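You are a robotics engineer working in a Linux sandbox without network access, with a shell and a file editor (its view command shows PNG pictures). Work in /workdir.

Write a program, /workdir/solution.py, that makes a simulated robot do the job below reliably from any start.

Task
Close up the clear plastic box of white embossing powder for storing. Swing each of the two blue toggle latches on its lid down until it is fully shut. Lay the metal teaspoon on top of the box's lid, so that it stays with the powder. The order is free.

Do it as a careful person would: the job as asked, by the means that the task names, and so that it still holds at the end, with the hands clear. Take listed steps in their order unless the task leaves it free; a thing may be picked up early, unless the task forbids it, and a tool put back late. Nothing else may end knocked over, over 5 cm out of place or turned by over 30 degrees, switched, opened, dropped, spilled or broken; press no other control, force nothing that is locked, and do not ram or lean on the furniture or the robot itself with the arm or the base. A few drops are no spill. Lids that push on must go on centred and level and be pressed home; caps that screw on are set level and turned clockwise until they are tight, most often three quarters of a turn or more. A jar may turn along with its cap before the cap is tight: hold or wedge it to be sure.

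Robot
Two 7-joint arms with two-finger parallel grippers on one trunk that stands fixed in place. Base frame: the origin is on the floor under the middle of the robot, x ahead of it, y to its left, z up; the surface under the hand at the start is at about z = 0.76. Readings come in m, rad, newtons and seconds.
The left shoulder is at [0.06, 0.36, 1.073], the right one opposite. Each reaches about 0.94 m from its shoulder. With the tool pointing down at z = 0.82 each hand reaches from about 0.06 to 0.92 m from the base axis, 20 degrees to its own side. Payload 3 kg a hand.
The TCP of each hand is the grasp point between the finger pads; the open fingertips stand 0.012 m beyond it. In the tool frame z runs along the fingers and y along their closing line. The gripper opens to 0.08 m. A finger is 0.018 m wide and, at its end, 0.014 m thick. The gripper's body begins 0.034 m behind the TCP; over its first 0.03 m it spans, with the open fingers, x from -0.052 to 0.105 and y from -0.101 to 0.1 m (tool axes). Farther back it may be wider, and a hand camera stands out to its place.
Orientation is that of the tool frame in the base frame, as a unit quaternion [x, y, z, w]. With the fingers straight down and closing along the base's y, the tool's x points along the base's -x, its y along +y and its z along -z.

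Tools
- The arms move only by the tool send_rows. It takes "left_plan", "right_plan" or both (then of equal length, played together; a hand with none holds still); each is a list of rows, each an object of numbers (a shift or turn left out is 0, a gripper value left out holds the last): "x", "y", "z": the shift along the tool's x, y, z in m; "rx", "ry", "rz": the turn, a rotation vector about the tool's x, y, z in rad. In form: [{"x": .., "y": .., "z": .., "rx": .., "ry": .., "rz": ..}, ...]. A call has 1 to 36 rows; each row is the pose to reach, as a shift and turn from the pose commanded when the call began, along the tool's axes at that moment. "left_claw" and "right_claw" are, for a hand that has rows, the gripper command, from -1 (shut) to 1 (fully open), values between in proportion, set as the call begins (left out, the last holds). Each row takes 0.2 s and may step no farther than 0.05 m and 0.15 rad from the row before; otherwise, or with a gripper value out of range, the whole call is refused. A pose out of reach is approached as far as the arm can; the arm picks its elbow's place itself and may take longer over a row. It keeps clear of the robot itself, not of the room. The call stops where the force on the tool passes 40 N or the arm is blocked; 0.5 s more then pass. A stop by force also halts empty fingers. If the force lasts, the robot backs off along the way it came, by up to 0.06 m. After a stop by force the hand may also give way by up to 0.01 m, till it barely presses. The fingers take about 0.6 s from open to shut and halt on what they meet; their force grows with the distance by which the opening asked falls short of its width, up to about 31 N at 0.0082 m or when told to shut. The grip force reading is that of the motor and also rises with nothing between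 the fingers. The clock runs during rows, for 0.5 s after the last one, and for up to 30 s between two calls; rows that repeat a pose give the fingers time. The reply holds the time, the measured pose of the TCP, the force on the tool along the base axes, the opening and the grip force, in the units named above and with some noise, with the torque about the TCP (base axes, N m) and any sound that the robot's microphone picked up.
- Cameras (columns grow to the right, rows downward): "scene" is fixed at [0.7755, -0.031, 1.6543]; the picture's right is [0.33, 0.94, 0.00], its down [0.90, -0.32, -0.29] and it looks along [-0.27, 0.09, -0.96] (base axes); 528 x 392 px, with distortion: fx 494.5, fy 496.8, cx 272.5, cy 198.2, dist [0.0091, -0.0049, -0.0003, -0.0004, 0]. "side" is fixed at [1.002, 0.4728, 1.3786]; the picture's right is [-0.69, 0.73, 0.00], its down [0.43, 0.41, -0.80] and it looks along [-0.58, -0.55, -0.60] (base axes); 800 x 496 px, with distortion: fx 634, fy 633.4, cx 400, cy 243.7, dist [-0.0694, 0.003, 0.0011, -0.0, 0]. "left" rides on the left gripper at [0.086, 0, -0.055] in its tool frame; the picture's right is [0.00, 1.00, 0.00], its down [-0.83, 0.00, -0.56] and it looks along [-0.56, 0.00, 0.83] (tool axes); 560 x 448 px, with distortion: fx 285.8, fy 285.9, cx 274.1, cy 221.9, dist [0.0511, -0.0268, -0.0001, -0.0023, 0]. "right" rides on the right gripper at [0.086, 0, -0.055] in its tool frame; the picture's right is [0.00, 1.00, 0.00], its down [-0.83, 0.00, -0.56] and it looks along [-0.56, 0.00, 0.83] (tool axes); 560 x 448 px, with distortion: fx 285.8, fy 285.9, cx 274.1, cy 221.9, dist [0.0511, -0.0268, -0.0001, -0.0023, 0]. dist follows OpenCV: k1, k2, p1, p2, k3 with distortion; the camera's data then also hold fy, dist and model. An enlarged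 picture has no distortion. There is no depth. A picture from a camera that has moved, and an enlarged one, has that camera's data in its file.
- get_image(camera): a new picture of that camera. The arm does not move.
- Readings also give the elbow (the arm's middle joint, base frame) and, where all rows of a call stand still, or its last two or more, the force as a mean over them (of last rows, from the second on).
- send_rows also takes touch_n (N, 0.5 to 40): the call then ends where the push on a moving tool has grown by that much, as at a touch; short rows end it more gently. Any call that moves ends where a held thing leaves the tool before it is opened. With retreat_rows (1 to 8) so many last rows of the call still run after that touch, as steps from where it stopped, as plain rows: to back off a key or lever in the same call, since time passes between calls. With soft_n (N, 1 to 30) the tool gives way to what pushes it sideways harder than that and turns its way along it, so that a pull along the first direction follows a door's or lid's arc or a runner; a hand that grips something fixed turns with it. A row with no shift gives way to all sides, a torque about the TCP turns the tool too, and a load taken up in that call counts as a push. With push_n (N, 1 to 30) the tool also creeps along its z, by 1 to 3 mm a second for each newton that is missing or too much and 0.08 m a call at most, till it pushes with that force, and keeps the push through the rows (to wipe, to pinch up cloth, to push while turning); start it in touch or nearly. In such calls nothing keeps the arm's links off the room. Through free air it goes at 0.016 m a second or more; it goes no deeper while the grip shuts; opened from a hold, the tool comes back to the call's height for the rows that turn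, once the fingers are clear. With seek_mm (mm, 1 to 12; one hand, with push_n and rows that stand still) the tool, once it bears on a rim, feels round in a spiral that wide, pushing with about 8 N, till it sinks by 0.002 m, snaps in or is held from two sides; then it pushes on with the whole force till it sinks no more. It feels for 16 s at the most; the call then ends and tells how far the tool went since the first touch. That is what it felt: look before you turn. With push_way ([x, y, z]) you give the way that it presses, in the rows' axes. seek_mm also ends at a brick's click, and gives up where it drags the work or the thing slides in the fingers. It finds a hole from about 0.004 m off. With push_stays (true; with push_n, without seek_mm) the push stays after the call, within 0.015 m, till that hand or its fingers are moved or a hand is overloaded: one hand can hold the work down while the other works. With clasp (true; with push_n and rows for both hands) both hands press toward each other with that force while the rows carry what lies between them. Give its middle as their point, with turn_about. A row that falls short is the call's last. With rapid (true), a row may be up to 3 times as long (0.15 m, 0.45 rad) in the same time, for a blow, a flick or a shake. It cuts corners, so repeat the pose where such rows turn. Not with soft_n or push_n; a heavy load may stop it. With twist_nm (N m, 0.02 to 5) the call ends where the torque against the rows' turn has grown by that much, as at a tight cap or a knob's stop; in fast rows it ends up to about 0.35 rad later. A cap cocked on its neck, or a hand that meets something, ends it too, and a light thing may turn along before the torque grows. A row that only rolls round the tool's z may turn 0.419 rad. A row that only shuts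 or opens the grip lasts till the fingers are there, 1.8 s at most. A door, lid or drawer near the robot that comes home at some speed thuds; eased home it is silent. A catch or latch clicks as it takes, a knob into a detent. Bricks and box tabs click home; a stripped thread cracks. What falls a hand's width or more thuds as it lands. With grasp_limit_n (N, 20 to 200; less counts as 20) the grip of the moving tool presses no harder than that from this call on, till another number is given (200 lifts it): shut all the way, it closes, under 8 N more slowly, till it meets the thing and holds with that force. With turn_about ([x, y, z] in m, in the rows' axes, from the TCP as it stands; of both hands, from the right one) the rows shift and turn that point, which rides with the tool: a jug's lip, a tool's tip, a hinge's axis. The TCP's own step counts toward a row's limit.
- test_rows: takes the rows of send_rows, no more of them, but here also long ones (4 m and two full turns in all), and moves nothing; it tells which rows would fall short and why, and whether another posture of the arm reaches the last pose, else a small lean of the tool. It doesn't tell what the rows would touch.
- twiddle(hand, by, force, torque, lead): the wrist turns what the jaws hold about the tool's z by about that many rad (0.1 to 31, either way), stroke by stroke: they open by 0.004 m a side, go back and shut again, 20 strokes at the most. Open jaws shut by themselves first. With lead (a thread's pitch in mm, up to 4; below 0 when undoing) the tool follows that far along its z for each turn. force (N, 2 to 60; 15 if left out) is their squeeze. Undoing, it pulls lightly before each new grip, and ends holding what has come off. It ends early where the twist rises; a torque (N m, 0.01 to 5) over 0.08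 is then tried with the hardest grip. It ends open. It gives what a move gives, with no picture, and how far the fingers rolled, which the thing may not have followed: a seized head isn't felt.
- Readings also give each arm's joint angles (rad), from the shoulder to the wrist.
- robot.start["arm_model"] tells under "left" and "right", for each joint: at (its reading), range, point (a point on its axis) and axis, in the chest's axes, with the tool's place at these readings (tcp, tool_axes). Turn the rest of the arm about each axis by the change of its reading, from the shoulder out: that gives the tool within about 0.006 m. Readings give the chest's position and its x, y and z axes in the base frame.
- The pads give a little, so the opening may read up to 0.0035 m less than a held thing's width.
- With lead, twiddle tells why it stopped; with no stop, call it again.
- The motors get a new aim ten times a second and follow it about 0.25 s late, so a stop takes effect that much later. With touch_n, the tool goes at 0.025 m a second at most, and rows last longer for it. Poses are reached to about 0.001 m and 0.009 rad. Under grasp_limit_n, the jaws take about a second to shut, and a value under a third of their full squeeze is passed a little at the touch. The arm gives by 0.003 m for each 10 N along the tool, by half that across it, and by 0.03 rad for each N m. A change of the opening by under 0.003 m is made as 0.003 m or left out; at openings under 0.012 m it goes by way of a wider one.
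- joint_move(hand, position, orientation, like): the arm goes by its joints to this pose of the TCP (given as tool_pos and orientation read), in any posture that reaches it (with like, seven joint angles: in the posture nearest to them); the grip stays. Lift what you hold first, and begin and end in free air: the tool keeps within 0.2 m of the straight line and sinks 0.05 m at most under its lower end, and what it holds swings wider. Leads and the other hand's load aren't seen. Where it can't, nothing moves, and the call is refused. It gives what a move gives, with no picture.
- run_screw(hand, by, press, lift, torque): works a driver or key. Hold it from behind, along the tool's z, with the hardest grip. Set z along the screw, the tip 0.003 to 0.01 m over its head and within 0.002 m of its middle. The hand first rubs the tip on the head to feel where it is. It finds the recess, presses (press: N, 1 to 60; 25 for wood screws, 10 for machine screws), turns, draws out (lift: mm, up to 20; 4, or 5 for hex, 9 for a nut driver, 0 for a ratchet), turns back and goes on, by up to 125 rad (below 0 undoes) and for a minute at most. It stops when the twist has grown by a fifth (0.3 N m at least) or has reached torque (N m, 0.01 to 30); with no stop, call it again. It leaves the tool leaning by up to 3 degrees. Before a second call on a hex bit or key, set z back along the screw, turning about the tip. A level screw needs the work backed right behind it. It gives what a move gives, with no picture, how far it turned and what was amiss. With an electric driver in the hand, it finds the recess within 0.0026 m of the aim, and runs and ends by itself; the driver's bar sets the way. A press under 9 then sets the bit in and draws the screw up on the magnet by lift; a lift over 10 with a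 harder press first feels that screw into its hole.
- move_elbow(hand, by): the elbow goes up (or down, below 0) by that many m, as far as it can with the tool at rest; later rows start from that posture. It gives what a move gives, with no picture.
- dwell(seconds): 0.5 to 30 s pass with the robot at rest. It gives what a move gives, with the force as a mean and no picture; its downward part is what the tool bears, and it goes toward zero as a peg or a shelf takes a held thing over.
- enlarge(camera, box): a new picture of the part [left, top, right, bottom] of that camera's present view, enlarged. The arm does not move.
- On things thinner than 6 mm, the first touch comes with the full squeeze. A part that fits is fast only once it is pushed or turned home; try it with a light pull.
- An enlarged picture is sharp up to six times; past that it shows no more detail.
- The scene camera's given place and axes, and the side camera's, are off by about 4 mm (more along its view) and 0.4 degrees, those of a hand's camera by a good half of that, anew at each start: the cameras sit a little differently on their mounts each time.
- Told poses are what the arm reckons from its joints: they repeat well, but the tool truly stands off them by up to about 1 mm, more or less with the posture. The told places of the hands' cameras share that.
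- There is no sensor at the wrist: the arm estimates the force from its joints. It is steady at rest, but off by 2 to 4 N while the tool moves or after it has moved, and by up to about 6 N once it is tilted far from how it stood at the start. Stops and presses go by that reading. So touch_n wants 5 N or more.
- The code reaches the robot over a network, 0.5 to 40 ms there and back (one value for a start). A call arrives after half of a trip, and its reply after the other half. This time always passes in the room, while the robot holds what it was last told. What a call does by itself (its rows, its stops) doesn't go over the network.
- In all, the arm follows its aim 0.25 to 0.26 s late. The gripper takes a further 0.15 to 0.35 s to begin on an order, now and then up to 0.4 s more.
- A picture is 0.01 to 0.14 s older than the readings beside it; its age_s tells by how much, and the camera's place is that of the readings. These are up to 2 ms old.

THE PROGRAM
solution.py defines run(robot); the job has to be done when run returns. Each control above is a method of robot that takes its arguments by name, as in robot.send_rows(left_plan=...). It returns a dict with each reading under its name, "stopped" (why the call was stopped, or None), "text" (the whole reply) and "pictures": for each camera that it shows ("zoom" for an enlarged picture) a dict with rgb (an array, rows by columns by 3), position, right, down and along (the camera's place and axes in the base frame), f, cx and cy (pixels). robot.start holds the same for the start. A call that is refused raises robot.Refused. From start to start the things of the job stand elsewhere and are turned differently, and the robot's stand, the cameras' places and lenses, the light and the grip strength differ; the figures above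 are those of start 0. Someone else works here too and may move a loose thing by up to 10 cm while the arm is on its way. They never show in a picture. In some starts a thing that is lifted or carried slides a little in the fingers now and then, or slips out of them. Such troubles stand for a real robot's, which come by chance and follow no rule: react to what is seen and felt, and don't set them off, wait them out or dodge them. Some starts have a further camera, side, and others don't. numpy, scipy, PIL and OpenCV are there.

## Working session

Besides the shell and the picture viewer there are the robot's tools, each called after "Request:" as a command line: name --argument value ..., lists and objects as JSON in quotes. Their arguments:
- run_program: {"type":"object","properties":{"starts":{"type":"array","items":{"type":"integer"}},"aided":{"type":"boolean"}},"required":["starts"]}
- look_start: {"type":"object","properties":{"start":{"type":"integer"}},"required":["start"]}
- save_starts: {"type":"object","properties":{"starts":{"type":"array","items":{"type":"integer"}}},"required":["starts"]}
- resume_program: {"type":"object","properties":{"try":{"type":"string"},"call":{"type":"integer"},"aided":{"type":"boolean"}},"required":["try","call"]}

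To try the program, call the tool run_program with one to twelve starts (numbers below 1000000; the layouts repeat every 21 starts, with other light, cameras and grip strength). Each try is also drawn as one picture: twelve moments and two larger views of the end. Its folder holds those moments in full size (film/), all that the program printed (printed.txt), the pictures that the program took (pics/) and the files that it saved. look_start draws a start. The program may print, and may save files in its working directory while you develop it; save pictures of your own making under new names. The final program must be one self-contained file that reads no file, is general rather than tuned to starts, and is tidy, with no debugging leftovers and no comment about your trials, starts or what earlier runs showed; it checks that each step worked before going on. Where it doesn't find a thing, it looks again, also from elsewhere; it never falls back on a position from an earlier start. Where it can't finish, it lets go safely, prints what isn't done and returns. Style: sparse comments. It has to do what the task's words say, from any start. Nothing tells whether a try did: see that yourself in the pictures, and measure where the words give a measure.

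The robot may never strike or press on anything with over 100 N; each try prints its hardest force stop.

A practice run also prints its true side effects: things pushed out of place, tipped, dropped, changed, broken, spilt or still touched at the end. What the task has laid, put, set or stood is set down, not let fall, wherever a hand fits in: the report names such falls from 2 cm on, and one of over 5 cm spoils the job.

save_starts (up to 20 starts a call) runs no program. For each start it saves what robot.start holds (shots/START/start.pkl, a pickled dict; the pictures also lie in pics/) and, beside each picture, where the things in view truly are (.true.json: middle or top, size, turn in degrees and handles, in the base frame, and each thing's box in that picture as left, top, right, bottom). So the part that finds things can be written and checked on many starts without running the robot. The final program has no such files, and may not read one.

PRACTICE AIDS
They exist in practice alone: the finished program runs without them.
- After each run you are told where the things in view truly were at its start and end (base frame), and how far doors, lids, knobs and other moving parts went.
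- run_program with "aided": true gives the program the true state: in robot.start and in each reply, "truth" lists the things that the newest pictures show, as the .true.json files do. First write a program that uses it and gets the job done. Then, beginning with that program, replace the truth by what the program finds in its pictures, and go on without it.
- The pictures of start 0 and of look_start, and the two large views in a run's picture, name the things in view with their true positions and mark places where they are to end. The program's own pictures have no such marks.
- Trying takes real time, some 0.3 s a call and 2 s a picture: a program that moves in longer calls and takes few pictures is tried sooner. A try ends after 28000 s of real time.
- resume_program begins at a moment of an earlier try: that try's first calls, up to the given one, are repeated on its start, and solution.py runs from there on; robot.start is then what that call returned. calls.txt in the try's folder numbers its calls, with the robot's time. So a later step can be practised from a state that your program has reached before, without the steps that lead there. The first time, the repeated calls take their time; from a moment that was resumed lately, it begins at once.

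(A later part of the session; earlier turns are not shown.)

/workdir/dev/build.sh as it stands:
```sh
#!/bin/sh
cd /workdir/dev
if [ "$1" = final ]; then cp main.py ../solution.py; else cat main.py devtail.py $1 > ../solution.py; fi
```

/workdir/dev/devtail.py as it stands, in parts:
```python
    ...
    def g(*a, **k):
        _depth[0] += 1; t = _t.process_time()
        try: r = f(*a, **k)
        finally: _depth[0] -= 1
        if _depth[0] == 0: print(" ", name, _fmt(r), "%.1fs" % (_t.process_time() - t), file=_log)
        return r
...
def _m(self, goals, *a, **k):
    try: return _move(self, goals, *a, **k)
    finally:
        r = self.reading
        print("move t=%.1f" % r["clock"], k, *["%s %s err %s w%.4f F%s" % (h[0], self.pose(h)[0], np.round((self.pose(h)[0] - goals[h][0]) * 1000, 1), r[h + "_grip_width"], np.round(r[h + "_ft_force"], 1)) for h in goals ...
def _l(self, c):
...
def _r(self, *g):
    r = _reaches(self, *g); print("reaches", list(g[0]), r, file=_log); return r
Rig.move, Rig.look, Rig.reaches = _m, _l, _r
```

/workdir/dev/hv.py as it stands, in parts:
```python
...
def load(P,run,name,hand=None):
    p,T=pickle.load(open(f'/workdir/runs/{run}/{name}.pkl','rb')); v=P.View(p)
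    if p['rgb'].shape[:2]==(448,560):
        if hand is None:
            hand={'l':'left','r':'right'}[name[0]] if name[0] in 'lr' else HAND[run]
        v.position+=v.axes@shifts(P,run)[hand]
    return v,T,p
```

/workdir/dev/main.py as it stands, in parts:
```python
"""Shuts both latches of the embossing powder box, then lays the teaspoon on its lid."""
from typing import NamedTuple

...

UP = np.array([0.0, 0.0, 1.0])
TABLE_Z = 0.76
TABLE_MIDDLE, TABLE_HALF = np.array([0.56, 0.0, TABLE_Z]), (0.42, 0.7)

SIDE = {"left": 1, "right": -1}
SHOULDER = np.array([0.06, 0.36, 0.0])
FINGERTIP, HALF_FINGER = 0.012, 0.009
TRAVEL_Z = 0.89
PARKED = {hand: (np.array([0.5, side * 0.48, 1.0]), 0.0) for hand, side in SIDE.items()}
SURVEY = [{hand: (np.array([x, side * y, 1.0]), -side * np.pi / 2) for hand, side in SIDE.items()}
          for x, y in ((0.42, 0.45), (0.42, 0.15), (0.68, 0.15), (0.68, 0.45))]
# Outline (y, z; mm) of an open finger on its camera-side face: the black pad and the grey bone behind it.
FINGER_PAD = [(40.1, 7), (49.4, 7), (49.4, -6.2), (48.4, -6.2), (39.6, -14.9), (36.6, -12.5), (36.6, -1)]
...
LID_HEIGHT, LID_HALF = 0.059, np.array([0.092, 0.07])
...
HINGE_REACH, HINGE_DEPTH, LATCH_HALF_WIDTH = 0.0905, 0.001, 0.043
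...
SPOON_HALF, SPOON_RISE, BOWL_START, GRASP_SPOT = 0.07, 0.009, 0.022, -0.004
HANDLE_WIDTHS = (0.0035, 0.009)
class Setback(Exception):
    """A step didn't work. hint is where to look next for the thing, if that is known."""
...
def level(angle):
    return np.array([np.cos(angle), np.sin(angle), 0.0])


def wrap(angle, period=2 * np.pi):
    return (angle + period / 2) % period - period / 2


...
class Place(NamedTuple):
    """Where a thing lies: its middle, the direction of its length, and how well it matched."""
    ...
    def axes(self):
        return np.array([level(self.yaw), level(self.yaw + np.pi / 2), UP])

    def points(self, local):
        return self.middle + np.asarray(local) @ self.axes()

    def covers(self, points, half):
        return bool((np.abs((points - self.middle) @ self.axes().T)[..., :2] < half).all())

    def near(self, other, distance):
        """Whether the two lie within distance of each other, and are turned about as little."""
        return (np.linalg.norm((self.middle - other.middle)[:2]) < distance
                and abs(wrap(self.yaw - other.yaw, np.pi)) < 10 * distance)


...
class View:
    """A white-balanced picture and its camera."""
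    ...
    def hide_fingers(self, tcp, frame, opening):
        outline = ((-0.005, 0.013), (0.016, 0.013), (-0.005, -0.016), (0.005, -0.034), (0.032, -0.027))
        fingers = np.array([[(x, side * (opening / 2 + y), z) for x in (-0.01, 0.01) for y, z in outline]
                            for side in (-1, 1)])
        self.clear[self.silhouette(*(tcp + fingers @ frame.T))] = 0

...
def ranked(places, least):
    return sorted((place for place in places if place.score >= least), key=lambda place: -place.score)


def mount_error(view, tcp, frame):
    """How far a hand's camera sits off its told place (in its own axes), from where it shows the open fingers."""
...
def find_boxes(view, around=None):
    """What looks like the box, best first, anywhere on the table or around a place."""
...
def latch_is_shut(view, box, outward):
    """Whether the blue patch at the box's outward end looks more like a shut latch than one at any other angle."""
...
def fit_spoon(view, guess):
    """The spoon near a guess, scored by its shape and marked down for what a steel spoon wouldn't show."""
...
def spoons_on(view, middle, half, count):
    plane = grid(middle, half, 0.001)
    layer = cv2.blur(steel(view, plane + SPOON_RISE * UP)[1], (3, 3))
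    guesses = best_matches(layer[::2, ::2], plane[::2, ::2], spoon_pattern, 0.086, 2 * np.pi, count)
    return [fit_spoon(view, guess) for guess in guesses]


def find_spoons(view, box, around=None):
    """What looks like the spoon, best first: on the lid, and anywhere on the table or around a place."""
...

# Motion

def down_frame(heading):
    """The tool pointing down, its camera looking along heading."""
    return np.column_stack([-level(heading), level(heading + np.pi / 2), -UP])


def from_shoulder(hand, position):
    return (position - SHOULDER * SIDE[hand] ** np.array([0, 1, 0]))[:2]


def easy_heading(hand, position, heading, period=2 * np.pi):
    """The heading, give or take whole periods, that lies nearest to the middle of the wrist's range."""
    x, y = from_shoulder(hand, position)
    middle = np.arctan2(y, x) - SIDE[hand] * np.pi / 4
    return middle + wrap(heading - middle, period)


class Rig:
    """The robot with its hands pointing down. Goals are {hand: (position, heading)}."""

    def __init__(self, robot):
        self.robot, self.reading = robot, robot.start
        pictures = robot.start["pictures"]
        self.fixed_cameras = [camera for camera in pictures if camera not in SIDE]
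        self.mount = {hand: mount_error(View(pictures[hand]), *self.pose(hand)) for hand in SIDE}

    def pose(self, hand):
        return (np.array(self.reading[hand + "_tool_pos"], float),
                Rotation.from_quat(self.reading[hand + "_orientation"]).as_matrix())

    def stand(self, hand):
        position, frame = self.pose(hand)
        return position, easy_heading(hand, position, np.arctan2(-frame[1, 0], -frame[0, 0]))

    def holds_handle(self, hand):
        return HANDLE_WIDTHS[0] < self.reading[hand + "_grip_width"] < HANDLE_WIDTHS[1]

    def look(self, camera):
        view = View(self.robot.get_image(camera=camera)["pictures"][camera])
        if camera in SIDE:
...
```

View /workdir/dev/v.png

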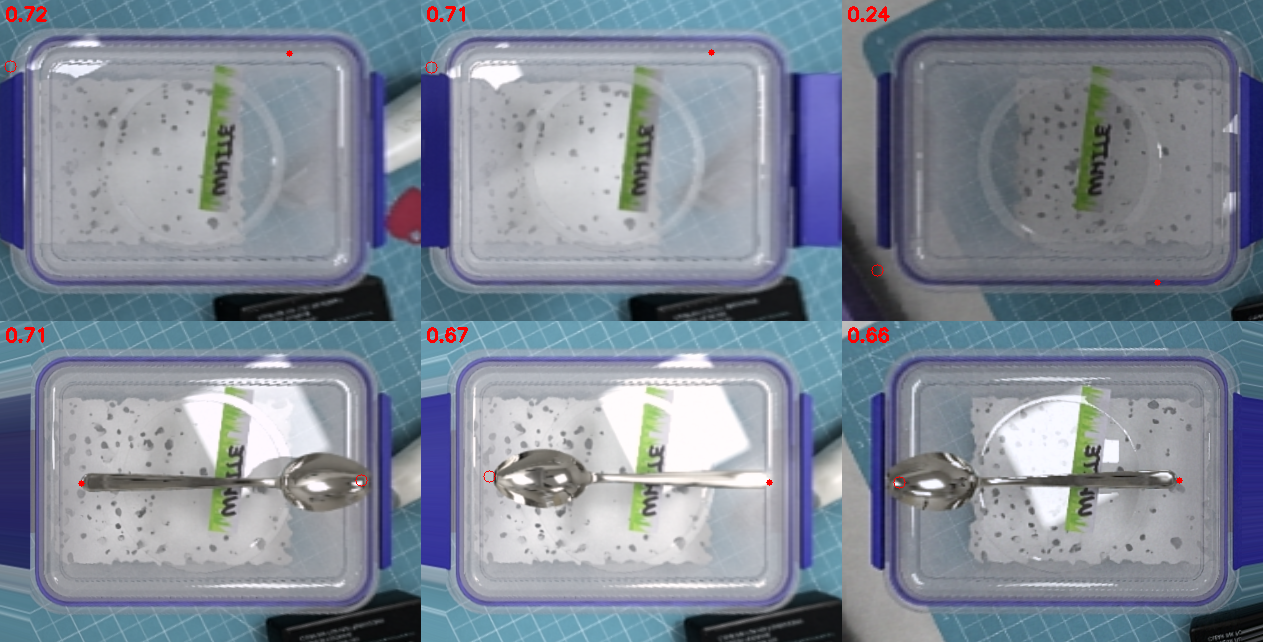

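```bash
cd /workdir; cat runs/011_start102/calls.txt | sed -n 20,30p | tr '\n' ';'; grep -n "fit_spoon\|0.002" runs/011_start102/log.txt | cut -c1-120; cat > solution.py <<'EOF'
import numpy as np
from scipy.spatial.transform import Rotation as R
def run(robot):
    r = robot.start
    p0 = np.array(r["right_tool_pos"]); F = R.from_quat(r["right_orientation"]).as_matrix()
    print(p0, F[:, 0])
    def go(p, **k):
        nonlocal r
        d = F.T @ (p - np.array(r["right_tool_pos"]))
        r = robot.send_rows(right_plan=[dict(zip("xyz", map(float, d)))] * 2, **k)
    for dx in (-0.012, 0, 0.012):
        out = []
        for h in (0.013, 0.011, 0.010, 0.009, 0.008, 0.007, 0.006):
            p = p0 + dx * F[:, 0]; p[2] = 0.7724 + h
            go(p); go(p); go(p, right_claw=-1); go(p)
            out.append((round(r["right_tool_pos"][2] - 0.7724, 4), r["right_grip_width"]))
            go(p, right_claw=-0.5); go(p)
        print(dx, out)
EOF
```

```text
20 26.3 s get_image;21 28.1 s send_rows;22 28.1 s get_image;23 30.4 s send_rows;24 32.5 s send_rows;25 33.2 s send_rows;26 33.3 s get_image;27 34.6 s send_rows;28 36.3 s send_rows;29 39.9 s send_rows;30 39.9 s get_image;39:  fit_spoon (0.4347 -0.2295 0.7600 46.9 s0.89) 0.1s
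41:move t=32.5 {'step': 0.002, 'touch': 6} r [ 0.4328 -0.2315  0.7725] err [ 0.  -0.1  8.5] w0.0396 F[ 0.1 -0.7  0.8] st
44:  fit_spoon (0.4337 -0.2300 0.7600 47.0 s0.80) 0.0s
51:move t=43.7 {'step': 0.002, 'touch': 6} r [ 0.7292 -0.0293  0.8318] err [0.4 0.2 9.5] w0.0058 F[-0.5 -1.   0. ] stopp
```

Request:
resume_program --try "011_start102" --call 23

```text
start 102: the program ran to its end; ended at 159 s after 126 calls; force stops 11, the hardest at 46 N; side effects: spoon is still touched; picture: runs/013_start102/film.png
truly, at the start (base frame, m): right powder box latch middle [0.774, -0.119, 0.821], turned to 100.0 degrees (shut 0.0, open 100.0); left powder box latch middle [0.687, 0.053, 0.821], turned to 100.0 degrees (shut 0.0, open 100.0); teaspoon middle [0.436, -0.228, 0.767], turned 47.0 degrees; powder box lid middle [0.731, -0.033, 0.815], turned -63.0 degrees; large clear stamp middle [0.645, -0.255, 0.769], turned -82.0 degrees; heat tool switch middle [0.728, -0.327, 0.792], turned to -0.0 degrees (shut 0.0, open -22.0); powder tray middle [0.715, 0.22, 0.77], turned -4.0 degrees; heat tool middle [0.762, -0.35, 0.792], turned 10.0 degrees; piece of twine middle [0.591, 0.468, 0.761]; scrap paper middle [0.725, 0.37, 0.76], its own corners [[0.648, 0.418, 0.76], [0.654, 0.314, 0.76], [0.802, 0.321, 0.76], [0.796, 0.426, 0.76]], 100% lying open; anti-static powder brush middle [0.792, -0.181, 0.778], turned 13.0 degrees; craft mat middle [0.8, -0.2, 0.761], turned -90.0 degrees; wire stand middle [0.827, -0.339, 0.773], turned to -0.0 degrees (shut 0.0, open 62.0); brush cap middle [0.798, -0.127, 0.774], turned 13.0 degrees; embossing powder box middle [0.731, -0.033, 0.789], turned -63.0 degrees; cross-lock tweezers middle [0.807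, -0.441, 0.77], turned -6.0 degrees
truly, at the end (base frame, m): right powder box latch middle [0.772, -0.115, 0.811], turned to -0.0 degrees (shut 0.0, open 100.0); left powder box latch middle [0.689, 0.051, 0.811], turned to -0.0 degrees (shut 0.0, open 100.0); teaspoon middle [0.419, -0.223, 0.767], turned 47.0 degrees; powder box lid middle [0.73, -0.032, 0.815], turned -64.0 degrees; large clear stamp middle [0.645, -0.255, 0.769], turned -82.0 degrees; piece of twine middle [0.591, 0.468, 0.761]; heat tool switch middle [0.728, -0.327, 0.792], turned to -0.0 degrees (shut 0.0, open -22.0); dust cloth middle [0.715, 0.545, 0.761], its own corners [[0.642, 0.63, 0.761], [0.629, 0.473, 0.764], [0.785, 0.459, 0.764], [0.799, 0.617, 0.762]], 100% lying open; heat tool middle [0.762, -0.35, 0.792], turned 10.0 degrees; scrap paper middle [0.725, 0.37, 0.76], its own corners [[0.648, 0.418, 0.76], [0.654, 0.314, 0.76], [0.802, 0.321, 0.76], [0.796, 0.426, 0.76]], 100% lying open; anti-static powder brush middle [0.792, -0.181, 0.778], turned 13.0 degrees; embossing powder box middle [0.73, -0.032, 0.789], turned -64.0 degrees; craft mat middle [0.8, -0.2, 0.761], turned -90.0 degrees; brush cap middle [0.798, -0.127, 0.774], turned 13.0 degrees; powder tray middle [0.715, 0.22, 0.77], turned -4.0 degrees; wire stand middle [0.827, -0.339, 0.773], turned to -0.0 degrees (shut 0.0, open 62.0)
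truly, parts that move: right powder box latch turns from 0 (shut) to 100 (open) degrees: 100 at the start, 0 to 100 on the way, -0 at the end; left powder box latch turns from 0 (shut) to 100 (open) degrees: 100 at the start, -0 to 100 on the way, -0 at the end; heat tool switch turns from 0 (shut) to -22 (open) degrees: -0 at the start, -0 to -0 on the way, -0 at the end; wire stand turns from 0 (shut) to 62 (open) degrees: -0 at the start, -0 to -0 on the way, -0 at the end; tweezer arm turns from 0 (shut) to 4 (open) degrees: -0 at the start, -0 to -0 on the way, -0 at the end
[ 0.4324 -0.2318  0.7822] [-0.68621691 -0.72738769 -0.00367368]
-0.012 [(0.0132, 0.0), (0.0123, 0.0), (0.0123, 0.0099), (0.0105, 0.0192), (0.0082, 0.0), (0.0105, 0.0119), (0.0103, 0.0107)]
0 [(0.0118, 0.0), (0.0119, 0.0), (0.0116, 0.0), (0.011, 0.0012), (0.012, 0.0003), (0.0079, 0.0046), (0.0066, 0.0048)]
0.012 [(0.0124, 0.0), (0.0106, 0.0), (0.0107, 0.0), (0.0099, 0.0), (0.0099, 0.0095), (0.0095, 0.0083), (0.0089, 0.0)]
```

```bash
cd /workdir/dev; cp main.py main_v1.py; python - <<'EOF'
s=open('main.py').read()
head=s[:s.index('# Motion')]
head=head.replace('''SIDE = {"left": 1, "right": -1}
SHOULDER = np.array([0.06, 0.36, 0.0])
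FINGERTIP, HALF_FINGER = 0.012, 0.009
TRAVEL_Z = 0.89
PARKED = {hand: (np.array([0.5, side * 0.48, 1.0]), 0.0) for hand, side in SIDE.items()}
SURVEY = [{hand: (np.array([x, side * y, 1.0]), -side * np.pi / 2) for hand, side in SIDE.items()}
          for x, y in ((0.42, 0.45), (0.42, 0.15), (0.68, 0.15), (0.68, 0.45))]
''','''SIDE = {"left": 1, "right": -1}
SHOULDER = {"left": np.array([0.06, 0.36]), "right": np.array([0.06, -0.36])}
FINGERTIP, HALF_FINGER = 0.012, 0.009
TRAVEL_Z, VIEWING_Z = 0.89, 1.0
# Spots (x, y) for the left hand; the right hand's mirror them.
PARKING, SURVEY = (0.5, 0.48), ((0.42, 0.45), (0.42, 0.15), (0.68, 0.15), (0.68, 0.45))
''')
tail='''# Motion

def down_frame(heading):
    """The tool pointing down, its camera looking along heading."""
    return np.column_stack([-level(heading), level(heading + np.pi / 2), -UP])


def easy_heading(hand, position, heading, period=2 * np.pi):
    """The heading, give or take whole periods, that lies nearest to the middle of the wrist's range."""
    x, y = position[:2] - SHOULDER[hand]
    middle = np.arctan2(y, x) - SIDE[hand] * np.pi / 4
    return middle + wrap(heading - middle, period)


class Stand(NamedTuple):
    """A hand's TCP, its heading, and its lean from straight down as a turn in its own axes."""
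    position: np.ndarray
    heading: float
    lean: np.ndarray = np.zeros(3)

    def frame(self):
        return down_frame(self.heading) @ Rotation.from_rotvec(self.lean).as_matrix()

    def shifted(self, by):
        return self._replace(position=self.position + by)


def aloft(hand, spot, heading):
    return Stand(np.array([spot[0], SIDE[hand] * spot[1], VIEWING_Z]), SIDE[hand] * heading)


class Rig:
    """The robot with its hands pointing down. Goals are {hand: Stand}."""

    def __init__(self, robot):
        self.robot, self.reading = robot, robot.start
        pictures = robot.start["pictures"]
        self.fixed_cameras = [camera for camera in pictures if camera not in SIDE]
        self.mount = {hand: mount_error(View(pictures[hand]), *self.pose(hand)) for hand in SIDE}

    def pose(self, hand):
        return (np.array(self.reading[hand + "_tool_pos"], float),
                Rotation.from_quat(self.reading[hand + "_orientation"]).as_matrix())

    def stand(self, hand):
        position, frame = self.pose(hand)
        x, y = self.reading[hand + "_orientation"][:2]
        heading = easy_heading(hand, position, 2 * np.arctan2(-x, y))
        return Stand(position, heading, Rotation.from_matrix(down_frame(heading).T @ frame).as_rotvec())

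    def holds_handle(self, hand):
        return HANDLE_WIDTHS[0] < self.reading[hand + "_grip_width"] < HANDLE_WIDTHS[1]

    def look(self, camera):
        view = View(self.robot.get_image(camera=camera)["pictures"][camera])
        if camera in SIDE:
            view.position += view.axes @ self.mount[camera]
            view.hide_fingers(*self.pose(camera), self.reading[camera + "_grip_width"])
        return view

    def line(self, hand, goal, shares):
        """Stands at these shares of the straight way to a goal."""
        start, end = self.stand(hand), goal._replace(heading=easy_heading(hand, goal.position, goal.heading))
        return [Stand(*(a + (b - a) * share for a, b in zip(start, end))) for share in shares]

    def rows(self, hand, stands):
        start, frame = self.pose(hand)
        steps = [[*frame.T @ (stand.position - start), *Rotation.from_matrix(frame.T @ stand.frame()).as_rotvec()]
                 for stand in stands]
        return [dict(zip(("x", "y", "z", "rx", "ry", "rz"), map(float, step))) for step in steps]

    def reaches(self, first, then):
        """Whether the hands could go to the first goals, and on to the others."""
        ways = {hand: self.line(hand, goal, np.linspace(0.1, 1, 10)) + [then[hand]] for hand, goal in first.items()}
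        reply = self.robot.test_rows(**{hand + "_plan": self.rows(hand, way) for hand, way in ways.items()})
        return "short" not in reply["text"]

    def move(self, goals, step=0.04, claw=None, touch=None):
        """Goes straight to the goals and tells whether a touch of that force ended the way."""
        count = 1
        for hand, goal in goals.items():
            start, end = self.line(hand, goal, (0, 1))
            turn = abs(end.heading - start.heading) + np.linalg.norm(end.lean - start.lean)
            count = max(count, np.linalg.norm(end.position - start.position) / step, turn / 0.13)
        shares = np.linspace(0, 1, int(np.ceil(count)) + 1)[1:]
        ways = {hand: self.line(hand, goal, shares) for hand, goal in goals.items()}
        options = {} if touch is None else {"touch_n": touch}
        if claw is not None:
            options.update({hand + "_claw": claw for hand in goals})
        for first in range(0, len(shares), 24):
            plans = {hand + "_plan": self.rows(hand, way[first:first + 24]) for hand, way in ways.items()}
            self.reading = self.robot.send_rows(**plans, **options)
            stopped = self.reading["stopped"]
            if stopped and touch and "the force" in stopped:
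                return True
            if stopped:
                raise Setback(stopped)
        if any(np.linalg.norm(self.pose(hand)[0] - goal.position) > 0.012 for hand, goal in goals.items()):
            raise Setback("a hand fell short of its goal")
        return False

    def lift(self, hand, height, **options):
        return self.move({hand: self.stand(hand).shifted(height * UP)}, **options)

    def claw(self, hand, value):
        self.lift(hand, 0, claw=value)

    def rise(self, height=TRAVEL_Z, step=0.03):
        stands = {hand: self.stand(hand) for hand in SIDE}
        goals = {hand: stand.shifted((height - stand.position[2]) * UP)
                 for hand, stand in stands.items() if stand.position[2] < height - 0.005}
        if goals:
            self.move(goals, step)

    def park(self, hands=SIDE):
        self.rise()
        goals = {hand: aloft(hand, PARKING, 0) for hand in hands}
        if any(np.linalg.norm(self.pose(hand)[0] - goal.position) > 0.02 for hand, goal in goals.items()):
            self.move(goals, claw=1)

    def views(self):
        """Pictures of the table: from the fixed cameras with the arms aside, then from hands that pass over it."""
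        self.park()
        yield from map(self.look, self.fixed_cameras)
        for spot in SURVEY:
            self.move({hand: aloft(hand, spot, -np.pi / 2) for hand in SIDE}, claw=1)
            yield from map(self.look, SIDE)


# Finding and retrying

def search(views, find, failed=()):
    """The most promising sighting, marked down for failures there; looks on only while it is doubtful."""
    def promise(place):
        return place.score - 0.04 * sum(place.near(other, 0.03) for other in failed)

    seen = []
    for view in views:
        seen += find(view)
        if any(promise(place) > 0.76 for place in seen):
            break
    return max(seen, key=promise, default=None)


def persist(rig, name, find, attempt, guess=None):
    """Calls attempt(place) till it works, following its hints and searching anew when they lead nowhere."""
    failed = []
    for _ in range(ATTEMPTS):
        guess = guess or search(rig.views(), find, failed)
        if guess is None:
            raise Setback(f"the {name} was not found")
        try:
            return attempt(guess)
        except Setback as setback:
            print(f"Setback: {setback}.")
            failed.append(guess)
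            guess = setback.hint if len(failed) % 4 else None
            rig.rise()
    raise Setback(f"{ATTEMPTS} attempts failed")


def confirm(name, sightings, expected, slack):
    """The best sighting of a thing, if that is where it was expected."""
    if not sightings:
        raise Setback(f"the {name} is not in sight")
    if not sightings[0].near(expected, slack):
        raise Setback(f"the {name} is not where it was", sightings[0])
    return sightings[0]


# The latches

def latch_way(box, hand):
    """The way from the box's middle to the latch on that hand's side."""
    return level(box.yaw % np.pi) * SIDE[hand]


def latch_goals(box, hands, gap, height):
    """The fingers' flanks gap outside the hinges and their tips height above them, the cameras looking inward."""
    goals = {}
    for hand in hands:
        outward = latch_way(box, hand)
        position = box.middle + (HINGE_REACH + gap + HALF_FINGER) * outward + (height - HINGE_DEPTH + FINGERTIP) * UP
        goals[hand] = Stand(position, np.arctan2(-outward[1], -outward[0]))
    return goals


def see_box(rig, hands, expected, slack):
    """The box as the hands see it together (their errors largely cancel), and each one's view and sighting."""
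    views = {hand: rig.look(hand) for hand in hands}
    found = {hand: find_boxes(view, expected) for hand, view in views.items()}
    confirm("box", ranked(sum(found.values(), []), 0), expected, slack + 0.004)
    own = {hand: boxes[0] for hand, boxes in found.items() if boxes}
    turn = np.mean([wrap(box.yaw - expected.yaw, np.pi) for box in own.values()])
    box = Place(np.mean([box.middle for box in own.values()], 0), expected.yaw + turn)
    return confirm("box", [box], expected, slack), {hand: (views[hand], own[hand]) for hand in own}


def press_latches(rig, box, hands, gap):
    """Wipes a finger down past each latch, presses it in toward the box and looks whether it is shut."""
    rig.park([hand for hand in SIDE if hand not in hands])
    rig.move(latch_goals(box, hands, 0, 0.12), claw=1)
    box, _ = see_box(rig, hands, box, 0.03)
    rig.move(latch_goals(box, hands, gap, 0.04))
    see_box(rig, hands, box, 0.005)
    rig.move(latch_goals(box, hands, gap, 0.018), claw=-0.3)
    if not rig.move(latch_goals(box, hands, gap, -0.019), step=0.004, touch=8):
        rig.move(latch_goals(box, hands, 0.002, -0.019), step=0.001, touch=6)
        rig.move(latch_goals(box, hands, gap + 0.004, -0.019), step=0.005)
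    rig.rise()
    rig.move(latch_goals(box, hands, 0, 0.12), claw=1)
    box, sights = see_box(rig, hands, box, 0.03)
    for hand in hands:
        if hand not in sights or not latch_is_shut(*sights[hand], latch_way(box, hand)):
            raise Setback(f"the {hand} latch is not seen to be shut", box)
    return box


def shut_latches(rig):
    gaps = cycle((0.0105, 0.0115, 0.0125))

    def attempt(box):
        gap = next(gaps)
        together = rig.reaches(latch_goals(box, SIDE, 0, 0.12), latch_goals(box, SIDE, gap, -0.019))
        for hands in [list(SIDE)] if together else [[hand] for hand in SIDE]:
            box = press_latches(rig, box, hands, gap)
        return box

    at_start = search(map(View, rig.robot.start["pictures"].values()), find_boxes)
    return persist(rig, "box", find_boxes, attempt, at_start)


# The spoon

class Grip(NamedTuple):
    """How a hand takes the spoon. It keeps its lean till it lets go, so that the spoon stays level."""
    hand: str
    heading: float
    lean: np.ndarray

    def over(self, place, height):
        """The goal with the lower fingertip height above a place and the fingers closing across it."""
        stand = Stand(place.middle, self.heading + wrap(place.yaw - self.heading, np.pi), self.lean)
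        dip = np.abs(self.lean[:2]) @ (0.024, HALF_FINGER)
        return {self.hand: stand.shifted((height + dip) * UP - FINGERTIP * stand.frame()[:, 2])}

    def opening(self):
        return -0.5 if self.lean.any() else 0.0


def grasp_spot(spoon):
    return spoon._replace(middle=spoon.points([GRASP_SPOT, 0, 0]))


def lean_from(box, spoon):
    """The turn that tips a hand at the spoon away from the box, so that its body clears the lid."""
    beside = box.axes()[:2] @ (spoon.middle - box.middle)
    away = (beside - np.clip(beside, -LID_HALF, LID_HALF)) @ box.axes()[:2]
    gap = np.linalg.norm(away)
    return np.cross(UP, away / gap) * min(0.014 / (gap + 0.024), 0.25) if 0 < gap < 0.13 else np.zeros(3)


def choose_grip(rig, spoon, box, misses):
    """A grip that reaches the spoon. After misses: from its other end, or leaning past what may be in the way."""
    flip, roll = ((0, 0), (np.pi, 0), (0, 0.2), (0, -0.2))[misses % 4]
    lean = lean_from(box, grasp_spot(spoon))
    for hand in sorted(SIDE, key=lambda hand: abs(np.linalg.norm(spoon.middle[:2] - SHOULDER[hand]) - 0.5)):
        rig.park([other for other in SIDE if other != hand])
        for turn in (flip, flip + np.pi):
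            heading = easy_heading(hand, spoon.middle, spoon.yaw, np.pi) + turn
            grip = Grip(hand, heading, lean @ down_frame(heading) if lean.any() else np.array([roll, 0.0, 0.0]))
            if rig.reaches(grip.over(spoon, 0.12), grip.over(spoon, 0)):
                return grip
    raise Setback("the spoon is out of reach")


def touch_down(rig, grip, place):
    """Lowers the hand ever more slowly till it touches, and tells whether that was at the place's height."""
    touched = any(rig.move(grip.over(place, height), step=step, touch=touch)
                  for height, step, touch in ((0.019, 0.005, 8), (0.006, 0.002, 8), (-0.006, 0.0007, 6)))
    return touched and rig.pose(grip.hand)[0][2] < grip.over(place, 0.007)[grip.hand].position[2]


def check_spoon(rig, grip, spoon):
    seen = fit_spoon(rig.look(grip.hand), spoon)
    if seen.score < 0.5 or not seen.near(spoon, 0.012):
        raise Setback("the spoon is not where it was", spoon)


def pick_up(rig, grip, spoon):
    """Closes the fingers on the spoon's handle, with fresh looks on the way down."""
    rig.move(grip.over(grasp_spot(spoon), 0.07), claw=grip.opening())
    check_spoon(rig, grip, spoon)
    if not touch_down(rig, grip, grasp_spot(spoon)):
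        raise Setback("the fingers did not get down beside the spoon", spoon)
    rig.lift(grip.hand, 0.001)
    check_spoon(rig, grip, spoon)
    rig.claw(grip.hand, -1)
    if not rig.holds_handle(grip.hand):
        rig.claw(grip.hand, grip.opening())
        raise Setback("the fingers did not close on the handle", spoon)


def let_go(rig, grip):
    rig.claw(grip.hand, -0.5)
    rig.lift(grip.hand, 0.03, step=0.01)


def set_on_lid(rig, grip, box):
    """Carries the held spoon to the middle of the lid, lowers it till it bears there and lets go."""
    grip = grip._replace(heading=easy_heading(grip.hand, box.middle, box.yaw, np.pi))
    for _ in range(5):
        above = grip.over(box, 0.03)
        rig.rise(above[grip.hand].position[2], step=0.015)
        rig.move(above, step=0.025)
        found = find_boxes(rig.look(grip.hand), box)
        if not found:
            rig.lift(grip.hand, 0.08, step=0.02)
            found = find_boxes(rig.look(grip.hand), box)
        if not found:
            break
        steady = found[0].near(box, 0.008)
        box = Place(np.array([*found[0].middle[:2], box.middle[2]]), found[0].yaw)
        if steady and touch_down(rig, grip, box):
            found = find_boxes(rig.look(grip.hand), box)
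            if found and found[0].near(box, 0.015) and rig.holds_handle(grip.hand):
                let_go(rig, grip)
                return box
    raise Setback("the spoon could not be set on the lid")


def put_back(rig, grip, spoon):
    rig.rise()
    rig.move(grip.over(grasp_spot(spoon), 0.09), step=0.025)
    touch_down(rig, grip, grasp_spot(spoon))
    let_go(rig, grip)


def check_laid(rig, hand, box):
    rig.move({hand: Stand(box.middle + 0.13 * UP, rig.stand(hand).heading)}, claw=1)
    view = rig.look(hand)
    box = (find_boxes(view, box) or [box])[0]
    spoons = ranked(spoons_on(view, box.middle, LID_HALF + 0.02, 3), 0.5)
    ends = [[-SPOON_HALF, 0, 0], [SPOON_HALF, 0, 0]]
    if not any(spoon.near(box, 0.035) and box.covers(spoon.points(ends), LID_HALF) for spoon in spoons):
        raise Setback("the spoon is not seen to lie well on the lid", box)


def lay_spoon(rig, box):
    misses = 0

    def attempt(guess):
        nonlocal box, misses
        grip = choose_grip(rig, guess, box, misses)
        rig.move(grip.over(guess, 0.12), claw=1)
        spoon = confirm("spoon", find_spoons(rig.look(grip.hand), box, guess), guess, 0.03)
        misses += 1
        pick_up(rig, grip, spoon)
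        misses = 0
        try:
            box = set_on_lid(rig, grip, box)
        except Setback as setback:
            if not rig.holds_handle(grip.hand):
                stand = rig.stand(grip.hand)
                below = box.middle[2] if box.covers(stand.position, LID_HALF) else TABLE_Z
                raise Setback("the spoon slipped out", Place(np.array([*stand.position[:2], below]), stand.heading))
            put_back(rig, grip, spoon)
            box = search(rig.views(), find_boxes) or box
            raise Setback(str(setback), spoon)
        check_laid(rig, grip.hand, box)

    persist(rig, "spoon", lambda view: find_spoons(view, box), attempt)


def run(robot):
    rig = Rig(robot)
    undone = ["shutting the latches", "laying the spoon on the lid"]
    try:
        box = shut_latches(rig)
        undone.pop(0)
        lay_spoon(rig, box)
        undone.pop(0)
    except (Setback, robot.Refused) as trouble:
        print(f"Not done: {' and '.join(undone)} ({trouble}).")
    try:
        rig.park()
    except (Setback, robot.Refused) as trouble:
        print(f"The hands are not parked ({trouble}).")
    if not undone:
        print("Done: both latches are shut and the spoon lies on the lid.")
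'''
head=head.replace('from typing import NamedTuple','from itertools import cycle\nfrom typing import NamedTuple').replace('''UP = np.array([0.0, 0.0, 1.0])
''','''ATTEMPTS = 16
UP = np.array([0.0, 0.0, 1.0])
''')
open('main.py','w').write(head+tail)
EOF
awk 'length>120{print FILENAME": "FNR}' main.py; python -c "import main"
```

```text
(no output)
```

```bash
cd /workdir/dev; python - <<'EOF'
s=open('main.py').read()
s=s.replace("[misses % 4]","[misses // 2 % 4]").replace("((0.019, 0.005, 8),","((0.019, 0.004, 8),")
open('main.py','w').write(s)
s=open('devtail.py').read()
s=s.replace("goals[h][0]","goals[h].position")
s=s.replace('print("reaches", list(g[0]), r, file=_log)','print("reaches", {h: (round(np.degrees(x.heading)), x.lean) for h, x in g[0].items()}, r, file=_log)')
s+='''
_Sinit = Setback.__init__
def _si(self, why, hint=None):
    _Sinit(self, why, hint); print("SETBACK", why[:80], file=_log)
Setback.__init__ = _si
'''
open('devtail.py','w').write(s)
EOF
cat > drop.py <<'EOF'

def _truth(robot):
    t = {x["name"]: x for x in robot.get_image(camera="scene")["truth"]}
    return t
def _rel(robot, box):
    t = _truth(robot); s = t.get("teaspoon")
    if s is None: return "unseen"
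    b = t["powder box lid"]
    c = np.array(s["centre"]); loc = box.axes() @ (c - box.middle)
    return "spoon local %s z %.3f yaw %.0f size %s | box off %s" % (np.round(loc[:2], 3), c[2], np.degrees(wrap(np.radians(s.get("yaw_deg", s.get("turn", 0))) - box.yaw, np.pi)), s.get("size"), np.round(np.array(b["centre"][:2]) - box.middle[:2], 3))
def run(robot):
    rig = Rig(robot); box = shut_latches(rig); box = box._replace(yaw=wrap(box.yaw, np.pi))
    first = True
    for lx, ly, dyaw, h in SCENARIOS:
        print("=== scenario", lx, ly, dyaw, h, file=_log)
        def att(guess):
            grip = choose_grip(rig, guess, box, 0)
            rig.move(grip.over(guess, 0.12), claw=1)
            spoon = confirm("spoon", find_spoons(rig.look(grip.hand), box, guess), guess, 0.03)
            pick_up(rig, grip, spoon); return grip
        grip = persist(rig, "spoon", lambda v: find_spoons(v, box), att, None if first else box); first = False
        p = box.points([lx, ly, 0]); p[2] = 0.763
        t = Place(p, box.yaw + np.radians(dyaw))
        grip = grip._replace(heading=easy_heading(grip.hand, p, t.yaw, np.pi))
        rig.rise(0.862); rig.move(grip.over(t, 0.086), step=0.025)
        if h < 0.086: rig.move(grip.over(t, h), step=0.004, touch=8)
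        rig.claw(grip.hand, -0.5); rig.park()
        print((lx, ly, dyaw, h), _rel(robot, box)); print("--- lay", file=_log); t0 = rig.reading["clock"]
        try: lay_spoon(rig, box); ok = "OK"
        except Setback as e: ok = "FAILED " + str(e)
        rig.park(); print("  ->", ok, "%.0fs" % (rig.reading["clock"] - t0), _rel(robot, box))
        if ok != "OK": break
EOF
python - <<'EOF'
import json,glob
f=glob.glob('/workdir/shots/0/pics/*scene*.true.json')[0]
print([t for t in json.load(open(f))['things'] if t['name']=='teaspoon'])
EOF
echo "SCENARIOS=[(0,-0.15,0,0.02),(0,-0.12,0,0.02),(0,-0.105,0,0.02),(0,-0.15,90,0.02),(0.02,-0.14,45,0.02)]" > sc.py; ./build.sh "sc.py drop.py"
```

```text
[{'name': 'teaspoon', 'centre': [0.351, -0.077, 0.767], 'size': [0.14, 0.029, 0.014], 'yaw': 158.0, 'tilt': 0, 'foot_top_z': [0.76, 0.774], 'handles': [[0.369, -0.084, 0.767]], 'box': [170, 105, 185, 175]}]
```

```bash
cd /workdir/dev; sed -i 's/s.get("yaw_deg", s.get("turn", 0))/s["yaw"]/; s/size %s/tilt %s/; s/s.get("size")/s.get("tilt")/' drop.py; ./build.sh "sc.py drop.py"; tail -5 ../solution.py
```

```text
        print((lx, ly, dyaw, h), _rel(robot, box)); print("--- lay", file=_log); t0 = rig.reading["clock"]
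        try: lay_spoon(rig, box); ok = "OK"
        except Setback as e: ok = "FAILED " + str(e)
        rig.park(); print("  ->", ok, "%.0fs" % (rig.reading["clock"] - t0), _rel(robot, box))
        if ok != "OK": break
```

Request:
run_program --starts '[2]' --aided true

```text
start 2: the program crashed; ended at 737 s after 407 calls; force stops 0; side effects: none; picture: runs/014_start2/film.png
truly, at the start (base frame, m): right powder box latch middle [0.724, -0.119, 0.821], turned to 100.0 degrees (shut 0.0, open 100.0); left powder box latch middle [0.637, 0.053, 0.821], turned to 100.0 degrees (shut 0.0, open 100.0); teaspoon middle [0.454, 0.046, 0.767], turned 78.0 degrees; powder box lid middle [0.681, -0.033, 0.815], turned -63.0 degrees; large clear stamp middle [0.595, -0.255, 0.769], turned -82.0 degrees; powder tray middle [0.665, 0.22, 0.77], turned -4.0 degrees; heat tool switch middle [0.678, -0.327, 0.792], turned to -0.0 degrees (shut 0.0, open -22.0); heat tool middle [0.712, -0.35, 0.792], turned 10.0 degrees; scrap paper middle [0.675, 0.37, 0.76], its own corners [[0.598, 0.418, 0.76], [0.604, 0.314, 0.76], [0.752, 0.321, 0.76], [0.746, 0.426, 0.76]], 100% lying open; anti-static powder brush middle [0.742, -0.181, 0.778], turned 13.0 degrees; craft mat middle [0.75, -0.2, 0.761], turned -90.0 degrees; piece of twine middle [0.541, 0.468, 0.761]; brush cap middle [0.748, -0.127, 0.774], turned 13.0 degrees; wire stand middle [0.777, -0.339, 0.773], turned to -0.0 degrees (shut 0.0, open 62.0); embossing powder box middle [0.681, -0.033, 0.789], turned -63.0 degrees; cross-lock tweezers middle [0.757, -0.441, 0.77], turned -6.0 degrees
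truly, at the end (base frame, m): right powder box latch middle [0.723, -0.115, 0.811], turned to -0.0 degrees (shut 0.0, open 100.0); left powder box latch middle [0.641, 0.051, 0.811], turned to -0.0 degrees (shut 0.0, open 100.0); teaspoon middle [0.683, -0.036, 0.826], turned -65.0 degrees; powder box lid middle [0.682, -0.032, 0.815], turned -64.0 degrees; embossing powder box middle [0.682, -0.032, 0.789], turned -64.0 degrees; brush cap middle [0.748, -0.127, 0.774], turned 13.0 degrees; ink pad lid middle [0.833, -0.085, 0.775], turned -76.0 degrees; watermark ink pad middle [0.833, -0.085, 0.77], turned -76.0 degrees; anti-static powder brush middle [0.742, -0.181, 0.778], turned 13.0 degrees; craft mat middle [0.75, -0.2, 0.761], turned -90.0 degrees; heart tag middle [0.803, -0.194, 0.763], turned -69.0 degrees; piece of twine middle [0.541, 0.468, 0.761]; large clear stamp middle [0.595, -0.255, 0.769], turned -82.0 degrees; powder tray middle [0.665, 0.22, 0.77], turned -4.0 degrees; round tag middle [0.935, -0.125, 0.763], turned -60.0 degrees; dust cloth middle [0.665, 0.545, 0.761], its own corners [[0.592, 0.63, 0.761], [0.579, 0.473, 0.764], [0.735, 0.459, 0.764], [0.749, 0.617, 0.762]], 100% lying open
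truly, parts that move: right powder box latch turns from 0 (shut) to 100 (open) degrees: 100 at the start, -0 to 100 on the way, -0 at the end; left powder box latch turns from 0 (shut) to 100 (open) degrees: 100 at the start, -0 to 100 on the way, -0 at the end; heat tool switch turns from 0 (shut) to -22 (open) degrees: -0 at the start, -0 to -0 on the way, -0 at the end; wire stand turns from 0 (shut) to 62 (open) degrees: -0 at the start, -0 to -0 on the way, -0 at the end; tweezer arm turns from 0 (shut) to 4 (open) degrees: -0 at the start, -0 to -0 on the way, -0 at the end
(0, -0.15, 0, 0.02) spoon local [ 0.    -0.151] z 0.770 yaw -0 tilt 0 | box off [-0.    -0.001]
Setback: the spoon is not where it was.
Setback: the spoon is not where it was.
  -> OK 71s spoon local [0.003 0.001] z 0.826 yaw 1 tilt 0 | box off [-0.    -0.001]
(0, -0.12, 0, 0.02) spoon local [ 0.002 -0.122] z 0.770 yaw -1 tilt 0 | box off [-0.    -0.001]
  -> OK 36s spoon local [ 0.004 -0.001] z 0.826 yaw -1 tilt 5 | box off [-0.    -0.001]
Setback: the spoon is not where it was.
Setback: the spoon is not where it was.
Setback: the spoon is not where it was.
Setback: the spoon is not where it was.
Setback: the spoon is not in sight.
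Setback: the spoon is not in sight.
Setback: the spoon is not in sight.
Setback: the spoon is not where it was.
Setback: the spoon is not in sight.
Setback: the spoon is not where it was.
Setback: the spoon is not where it was.
Setback: the spoon is not where it was.
Setback: the spoon is not in sight.
Setback: the spoon is not in sight.
Setback: the spoon is not in sight.
Setback: the spoon is not where it was.
Traceback (most recent call last):
  File "solution.py", line 775, in run
    grip = persist(rig, "spoon", lambda v: find_spoons(v, box), att, None if first else box); first = False
  File "solution.py", line 484, in persist
    raise Setback(f"{ATTEMPTS} attempts failed")
<run_path>.Setback: 16 attempts failed
```

```bash
cd /workdir; grep -v "^look\|^move" runs/014_start2/log.txt | cut -c1-130 | sed -n 14,130p
```

```text
  find_spoons (0.4568 0.0472 0.7600 78.4 s0.96) 1.8s
reaches {'left': (-102, array([-0.0947,  0.0008,  0.    ]))} True
  find_spoons (0.4543 0.0506 0.7600 78.3 s0.96) (0.5932 -0.0030 0.8187 114.7 s0.65) 0.7s
  fit_spoon (0.4540 0.0503 0.7600 78.3 s0.94) 0.0s
  fit_spoon (0.4535 0.0494 0.7600 77.9 s0.81) 0.0s
--- lay
  find_spoons (0.5472 -0.0968 0.7600 117.0 s0.91) 1.8s
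reaches {'right': (117, array([0.1365, 0.002 , 0.    ]))} True
  find_spoons (0.5447 -0.0966 0.7600 116.7 s0.94) 0.8s
  fit_spoon (0.5440 -0.0966 0.7600 116.7 s0.93) 0.0s
  fit_spoon (0.5447 -0.0966 0.7600 116.7 s-0.09) 0.0s
SETBACK the spoon is not where it was
reaches {'right': (117, array([0.1338, 0.0012, 0.    ]))} True
  find_spoons (0.5442 -0.0965 0.7600 116.7 s0.94) 0.7s
  fit_spoon (0.5441 -0.0970 0.7600 116.8 s0.93) 0.0s
  fit_spoon (0.5442 -0.0965 0.7600 116.7 s-0.10) 0.0s
SETBACK the spoon is not where it was
reaches {'right': (297, array([-0.1333, -0.0013,  0.    ]))} True
  find_spoons (0.5457 -0.0973 0.7600 116.9 s0.96) 0.7s
  fit_spoon (0.5463 -0.0975 0.7600 116.8 s0.94) 0.0s
  fit_spoon (0.5475 -0.0983 0.7600 116.4 s0.85) 0.0s
  find_boxes (0.6807 -0.0329 0.8206 -63.9 s0.93) (0.6597 0.0101 0.8207 -64.0 s0.80) 0.1s
  find_boxes (0.6800 -0.0323 0.8214 -63.9 s0.91) 0.1s
  find_boxes (0.6804 -0.0325 0.8197 -63.9 s0.96) 0.1s
  fit_spoon (0.6804 -0.0339 0.8197 -63.7 s0.71) 0.0s
  fit_spoon (0.5726 -0.0600 0.8197 88.0 s-0.34) 0.1s
  fit_spoon (0.7567 -0.0896 0.8197 25.8 s-0.01) 0.1s
=== scenario 0 -0.12 0 0.02
reaches {'right': (116, array([0., 0., 0.]))} True
  find_spoons (0.6815 -0.0346 0.8187 -63.7 s0.72) 0.8s
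  fit_spoon (0.6819 -0.0360 0.8187 -63.4 s0.72) 0.0s
  fit_spoon (0.6845 -0.0378 0.8187 -62.5 s0.52) 0.0s
--- lay
  find_spoons (0.5774 -0.0897 0.7600 -64.0 s0.93) 1.8s
reaches {'right': (116, array([ 0.1935, -0.0008,  0.    ]))} True
  find_spoons (0.5728 -0.0885 0.7600 -64.7 s0.94) 0.7s
  fit_spoon (0.5733 -0.0889 0.7600 -64.7 s0.95) 0.0s
  fit_spoon (0.5729 -0.0880 0.7600 -64.7 s0.94) 0.0s
  find_boxes (0.6805 -0.0325 0.8207 -63.8 s0.94) (0.6631 0.0031 0.8209 -64.0 s0.79) 0.1s
  find_boxes (0.6810 -0.0326 0.8212 -63.9 s0.93) 0.1s
  find_boxes (0.6811 -0.0324 0.8194 -63.9 s0.96) 0.1s
  fit_spoon (0.6821 -0.0366 0.8194 -65.3 s0.73) 0.0s
  fit_spoon (0.5734 -0.0565 0.8194 85.9 s-0.33) 0.1s
  fit_spoon (0.7573 -0.0894 0.8194 26.1 s0.00) 0.1s
=== scenario 0 -0.105 0 0.02
reaches {'right': (116, array([0., 0., 0.]))} True
  find_spoons (0.6819 -0.0366 0.8187 -65.3 s0.73) 0.8s
  fit_spoon (0.6813 -0.0363 0.8187 -65.3 s0.72) 0.0s
  fit_spoon (0.6830 -0.0401 0.8187 -65.3 s0.48) 0.0s
SETBACK the spoon is not where it was
reaches {'right': (115, array([0., 0., 0.]))} True
  find_spoons (0.6815 -0.0371 0.8187 -65.7 s0.73) 0.8s
  fit_spoon (0.6815 -0.0355 0.8187 -65.6 s0.70) 0.1s
  fit_spoon (0.6833 -0.0382 0.8187 -65.1 s0.50) 0.0s
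SETBACK the spoon is not where it was
reaches {'right': (114, array([0., 0., 0.]))} True
  find_spoons (0.6819 -0.0362 0.8187 -65.5 s0.72) 0.7s
  fit_spoon (0.6821 -0.0356 0.8187 -65.4 s0.73) 0.0s
  fit_spoon (0.6835 -0.0394 0.8187 -65.2 s0.49) 0.1s
SETBACK the spoon is not where it was
reaches {'right': (114, array([0., 0., 0.]))} True
  find_spoons (0.6818 -0.0357 0.8187 -65.8 s0.72) 0.7s
  fit_spoon (0.6821 -0.0361 0.8187 -65.4 s0.73) 0.0s
  fit_spoon (0.6841 -0.0381 0.8187 -64.6 s0.48) 0.0s
SETBACK the spoon is not where it was
  find_spoons (0.6878 -0.0381 0.8187 -64.5 s0.73) 1.9s
  find_spoons (0.6885 -0.0422 0.8187 -64.8 s0.69) 2.0s
  find_spoons  1.9s
  find_spoons  1.9s
  find_spoons (0.6782 -0.0299 0.8187 -65.2 s0.75) (0.7492 -0.1110 0.7600 -65.5 s0.69) 2.2s
  find_spoons  1.8s
  find_spoons (0.6808 -0.0286 0.8187 -65.2 s0.72) 1.9s
  find_spoons (0.6827 -0.0384 0.8187 -64.3 s0.68) 1.8s
  find_spoons  1.9s
  find_spoons  1.9s
reaches {'right': (114, array([-0.0076, -0.2499,  0.    ]))} True
  find_spoons  0.7s
SETBACK the spoon is not in sight
  find_spoons (0.6874 -0.0375 0.8187 -64.4 s0.72) 1.9s
  find_spoons (0.6885 -0.0422 0.8187 -64.9 s0.70) 2.0s
  find_spoons  1.9s
  find_spoons  1.9s
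  find_spoons (0.6777 -0.0289 0.8187 -65.3 s0.77) (0.7493 -0.1100 0.7600 -65.4 s0.70) 1.9s
  find_spoons  1.9s
  find_spoons (0.6809 -0.0284 0.8187 -65.3 s0.70) 1.9s
  find_spoons (0.6834 -0.0388 0.8187 -64.8 s0.67) 1.8s
  find_spoons  1.8s
  find_spoons  1.7s
reaches {'right': (115, array([-0.0072, -0.2499,  0.    ]))} True
  find_spoons  0.8s
SETBACK the spoon is not in sight
  find_spoons (0.6877 -0.0381 0.8187 -64.5 s0.73) 1.9s
  find_spoons (0.6885 -0.0422 0.8187 -64.9 s0.70) 1.9s
  find_spoons  1.8s
  find_spoons  1.9s
  find_spoons (0.6771 -0.0287 0.8187 -65.6 s0.76) (0.7481 -0.1102 0.7600 -65.9 s0.70) 1.9s
  find_spoons  1.8s
  find_spoons (0.6814 -0.0308 0.8187 -65.4 s0.72) 2.1s
  find_spoons (0.6833 -0.0389 0.8187 -64.5 s0.67) 2.0s
  find_spoons  1.8s
  find_spoons  1.6s
reaches {'right': (114, array([-0.009 , -0.2498,  0.    ]))} True
  find_spoons  0.7s
SETBACK the spoon is not in sight
  find_spoons (0.6878 -0.0381 0.8187 -64.5 s0.73) 1.7s
  find_spoons (0.6885 -0.0422 0.8187 -64.9 s0.70) 2.0s
  find_spoons  1.7s
  find_spoons  1.8s
  find_spoons (0.6781 -0.0290 0.8187 -65.4 s0.76) (0.7485 -0.1094 0.7600 -65.9 s0.70) 1.9s
  find_spoons  1.8s
  find_spoons (0.6815 -0.0301 0.8187 -65.3 s0.73) 1.8s
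  find_spoons (0.6835 -0.0388 0.8187 -64.5 s0.67) 1.8s
  find_spoons  1.7s
  find_spoons  1.8s
reaches {'right': (115, array([0., 0., 0.]))} True
  find_spoons (0.6830 -0.0384 0.8187 -65.6 s0.76) 0.8s
  fit_spoon (0.6828 -0.0368 0.8187 -65.6 s0.72) 0.0s
```

```bash
cd /workdir/dev; grep -n "^look\|fit_spoon\|find_spoons" ../runs/014_start2/log.txt | head -60 | awk '/look/{n++} /fit_spoon/{print n, $0}' | head -12; ls ../runs/014_start2/pics/*.png | sed -n 5,40p | xargs -n1 basename | tr '\n' ' '
```

```text
9 37:  fit_spoon (0.4540 0.0503 0.7600 78.3 s0.94) 0.0s
10 43:  fit_spoon (0.4535 0.0494 0.7600 77.9 s0.81) 0.0s
13 60:  fit_spoon (0.5440 -0.0966 0.7600 116.7 s0.93) 0.0s
14 66:  fit_spoon (0.5447 -0.0966 0.7600 116.7 s-0.09) 0.0s
16 75:  fit_spoon (0.5441 -0.0970 0.7600 116.8 s0.93) 0.0s
17 81:  fit_spoon (0.5442 -0.0965 0.7600 116.7 s-0.10) 0.0s
19 90:  fit_spoon (0.5463 -0.0975 0.7600 116.8 s0.94) 0.0s
20 96:  fit_spoon (0.5475 -0.0983 0.7600 116.4 s0.85) 0.0s
23 112:  fit_spoon (0.6804 -0.0339 0.8197 -63.7 s0.71) 0.0s
23 113:  fit_spoon (0.5726 -0.0600 0.8197 88.0 s-0.34) 0.1s
23 114:  fit_spoon (0.7567 -0.0896 0.8197 25.8 s-0.01) 0.1s
25 123:  fit_spoon (0.6819 -0.0360 0.8187 -63.4 s0.72) 0.0s
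003_left.png 004_right.png 007_left.png 008_right.png 016_left.png 017_right.png 020_scene.png 024_left.png 026_left.png 033_left.png 043_scene.png 044_scene.png 048_right.png 050_right.png 056_right.png 061_right.png 063_right.png 070_right.png 076_right.png 078_right.png 084_right.png 091_right.png 096_right.png 100_right.png 103_scene.png 106_right.png 108_right.png 114_right.png 124_scene.png 125_scene.png 128_right.png 131_right.png 136_right.png 141_right.png 146_right.png 150_right.png 
```

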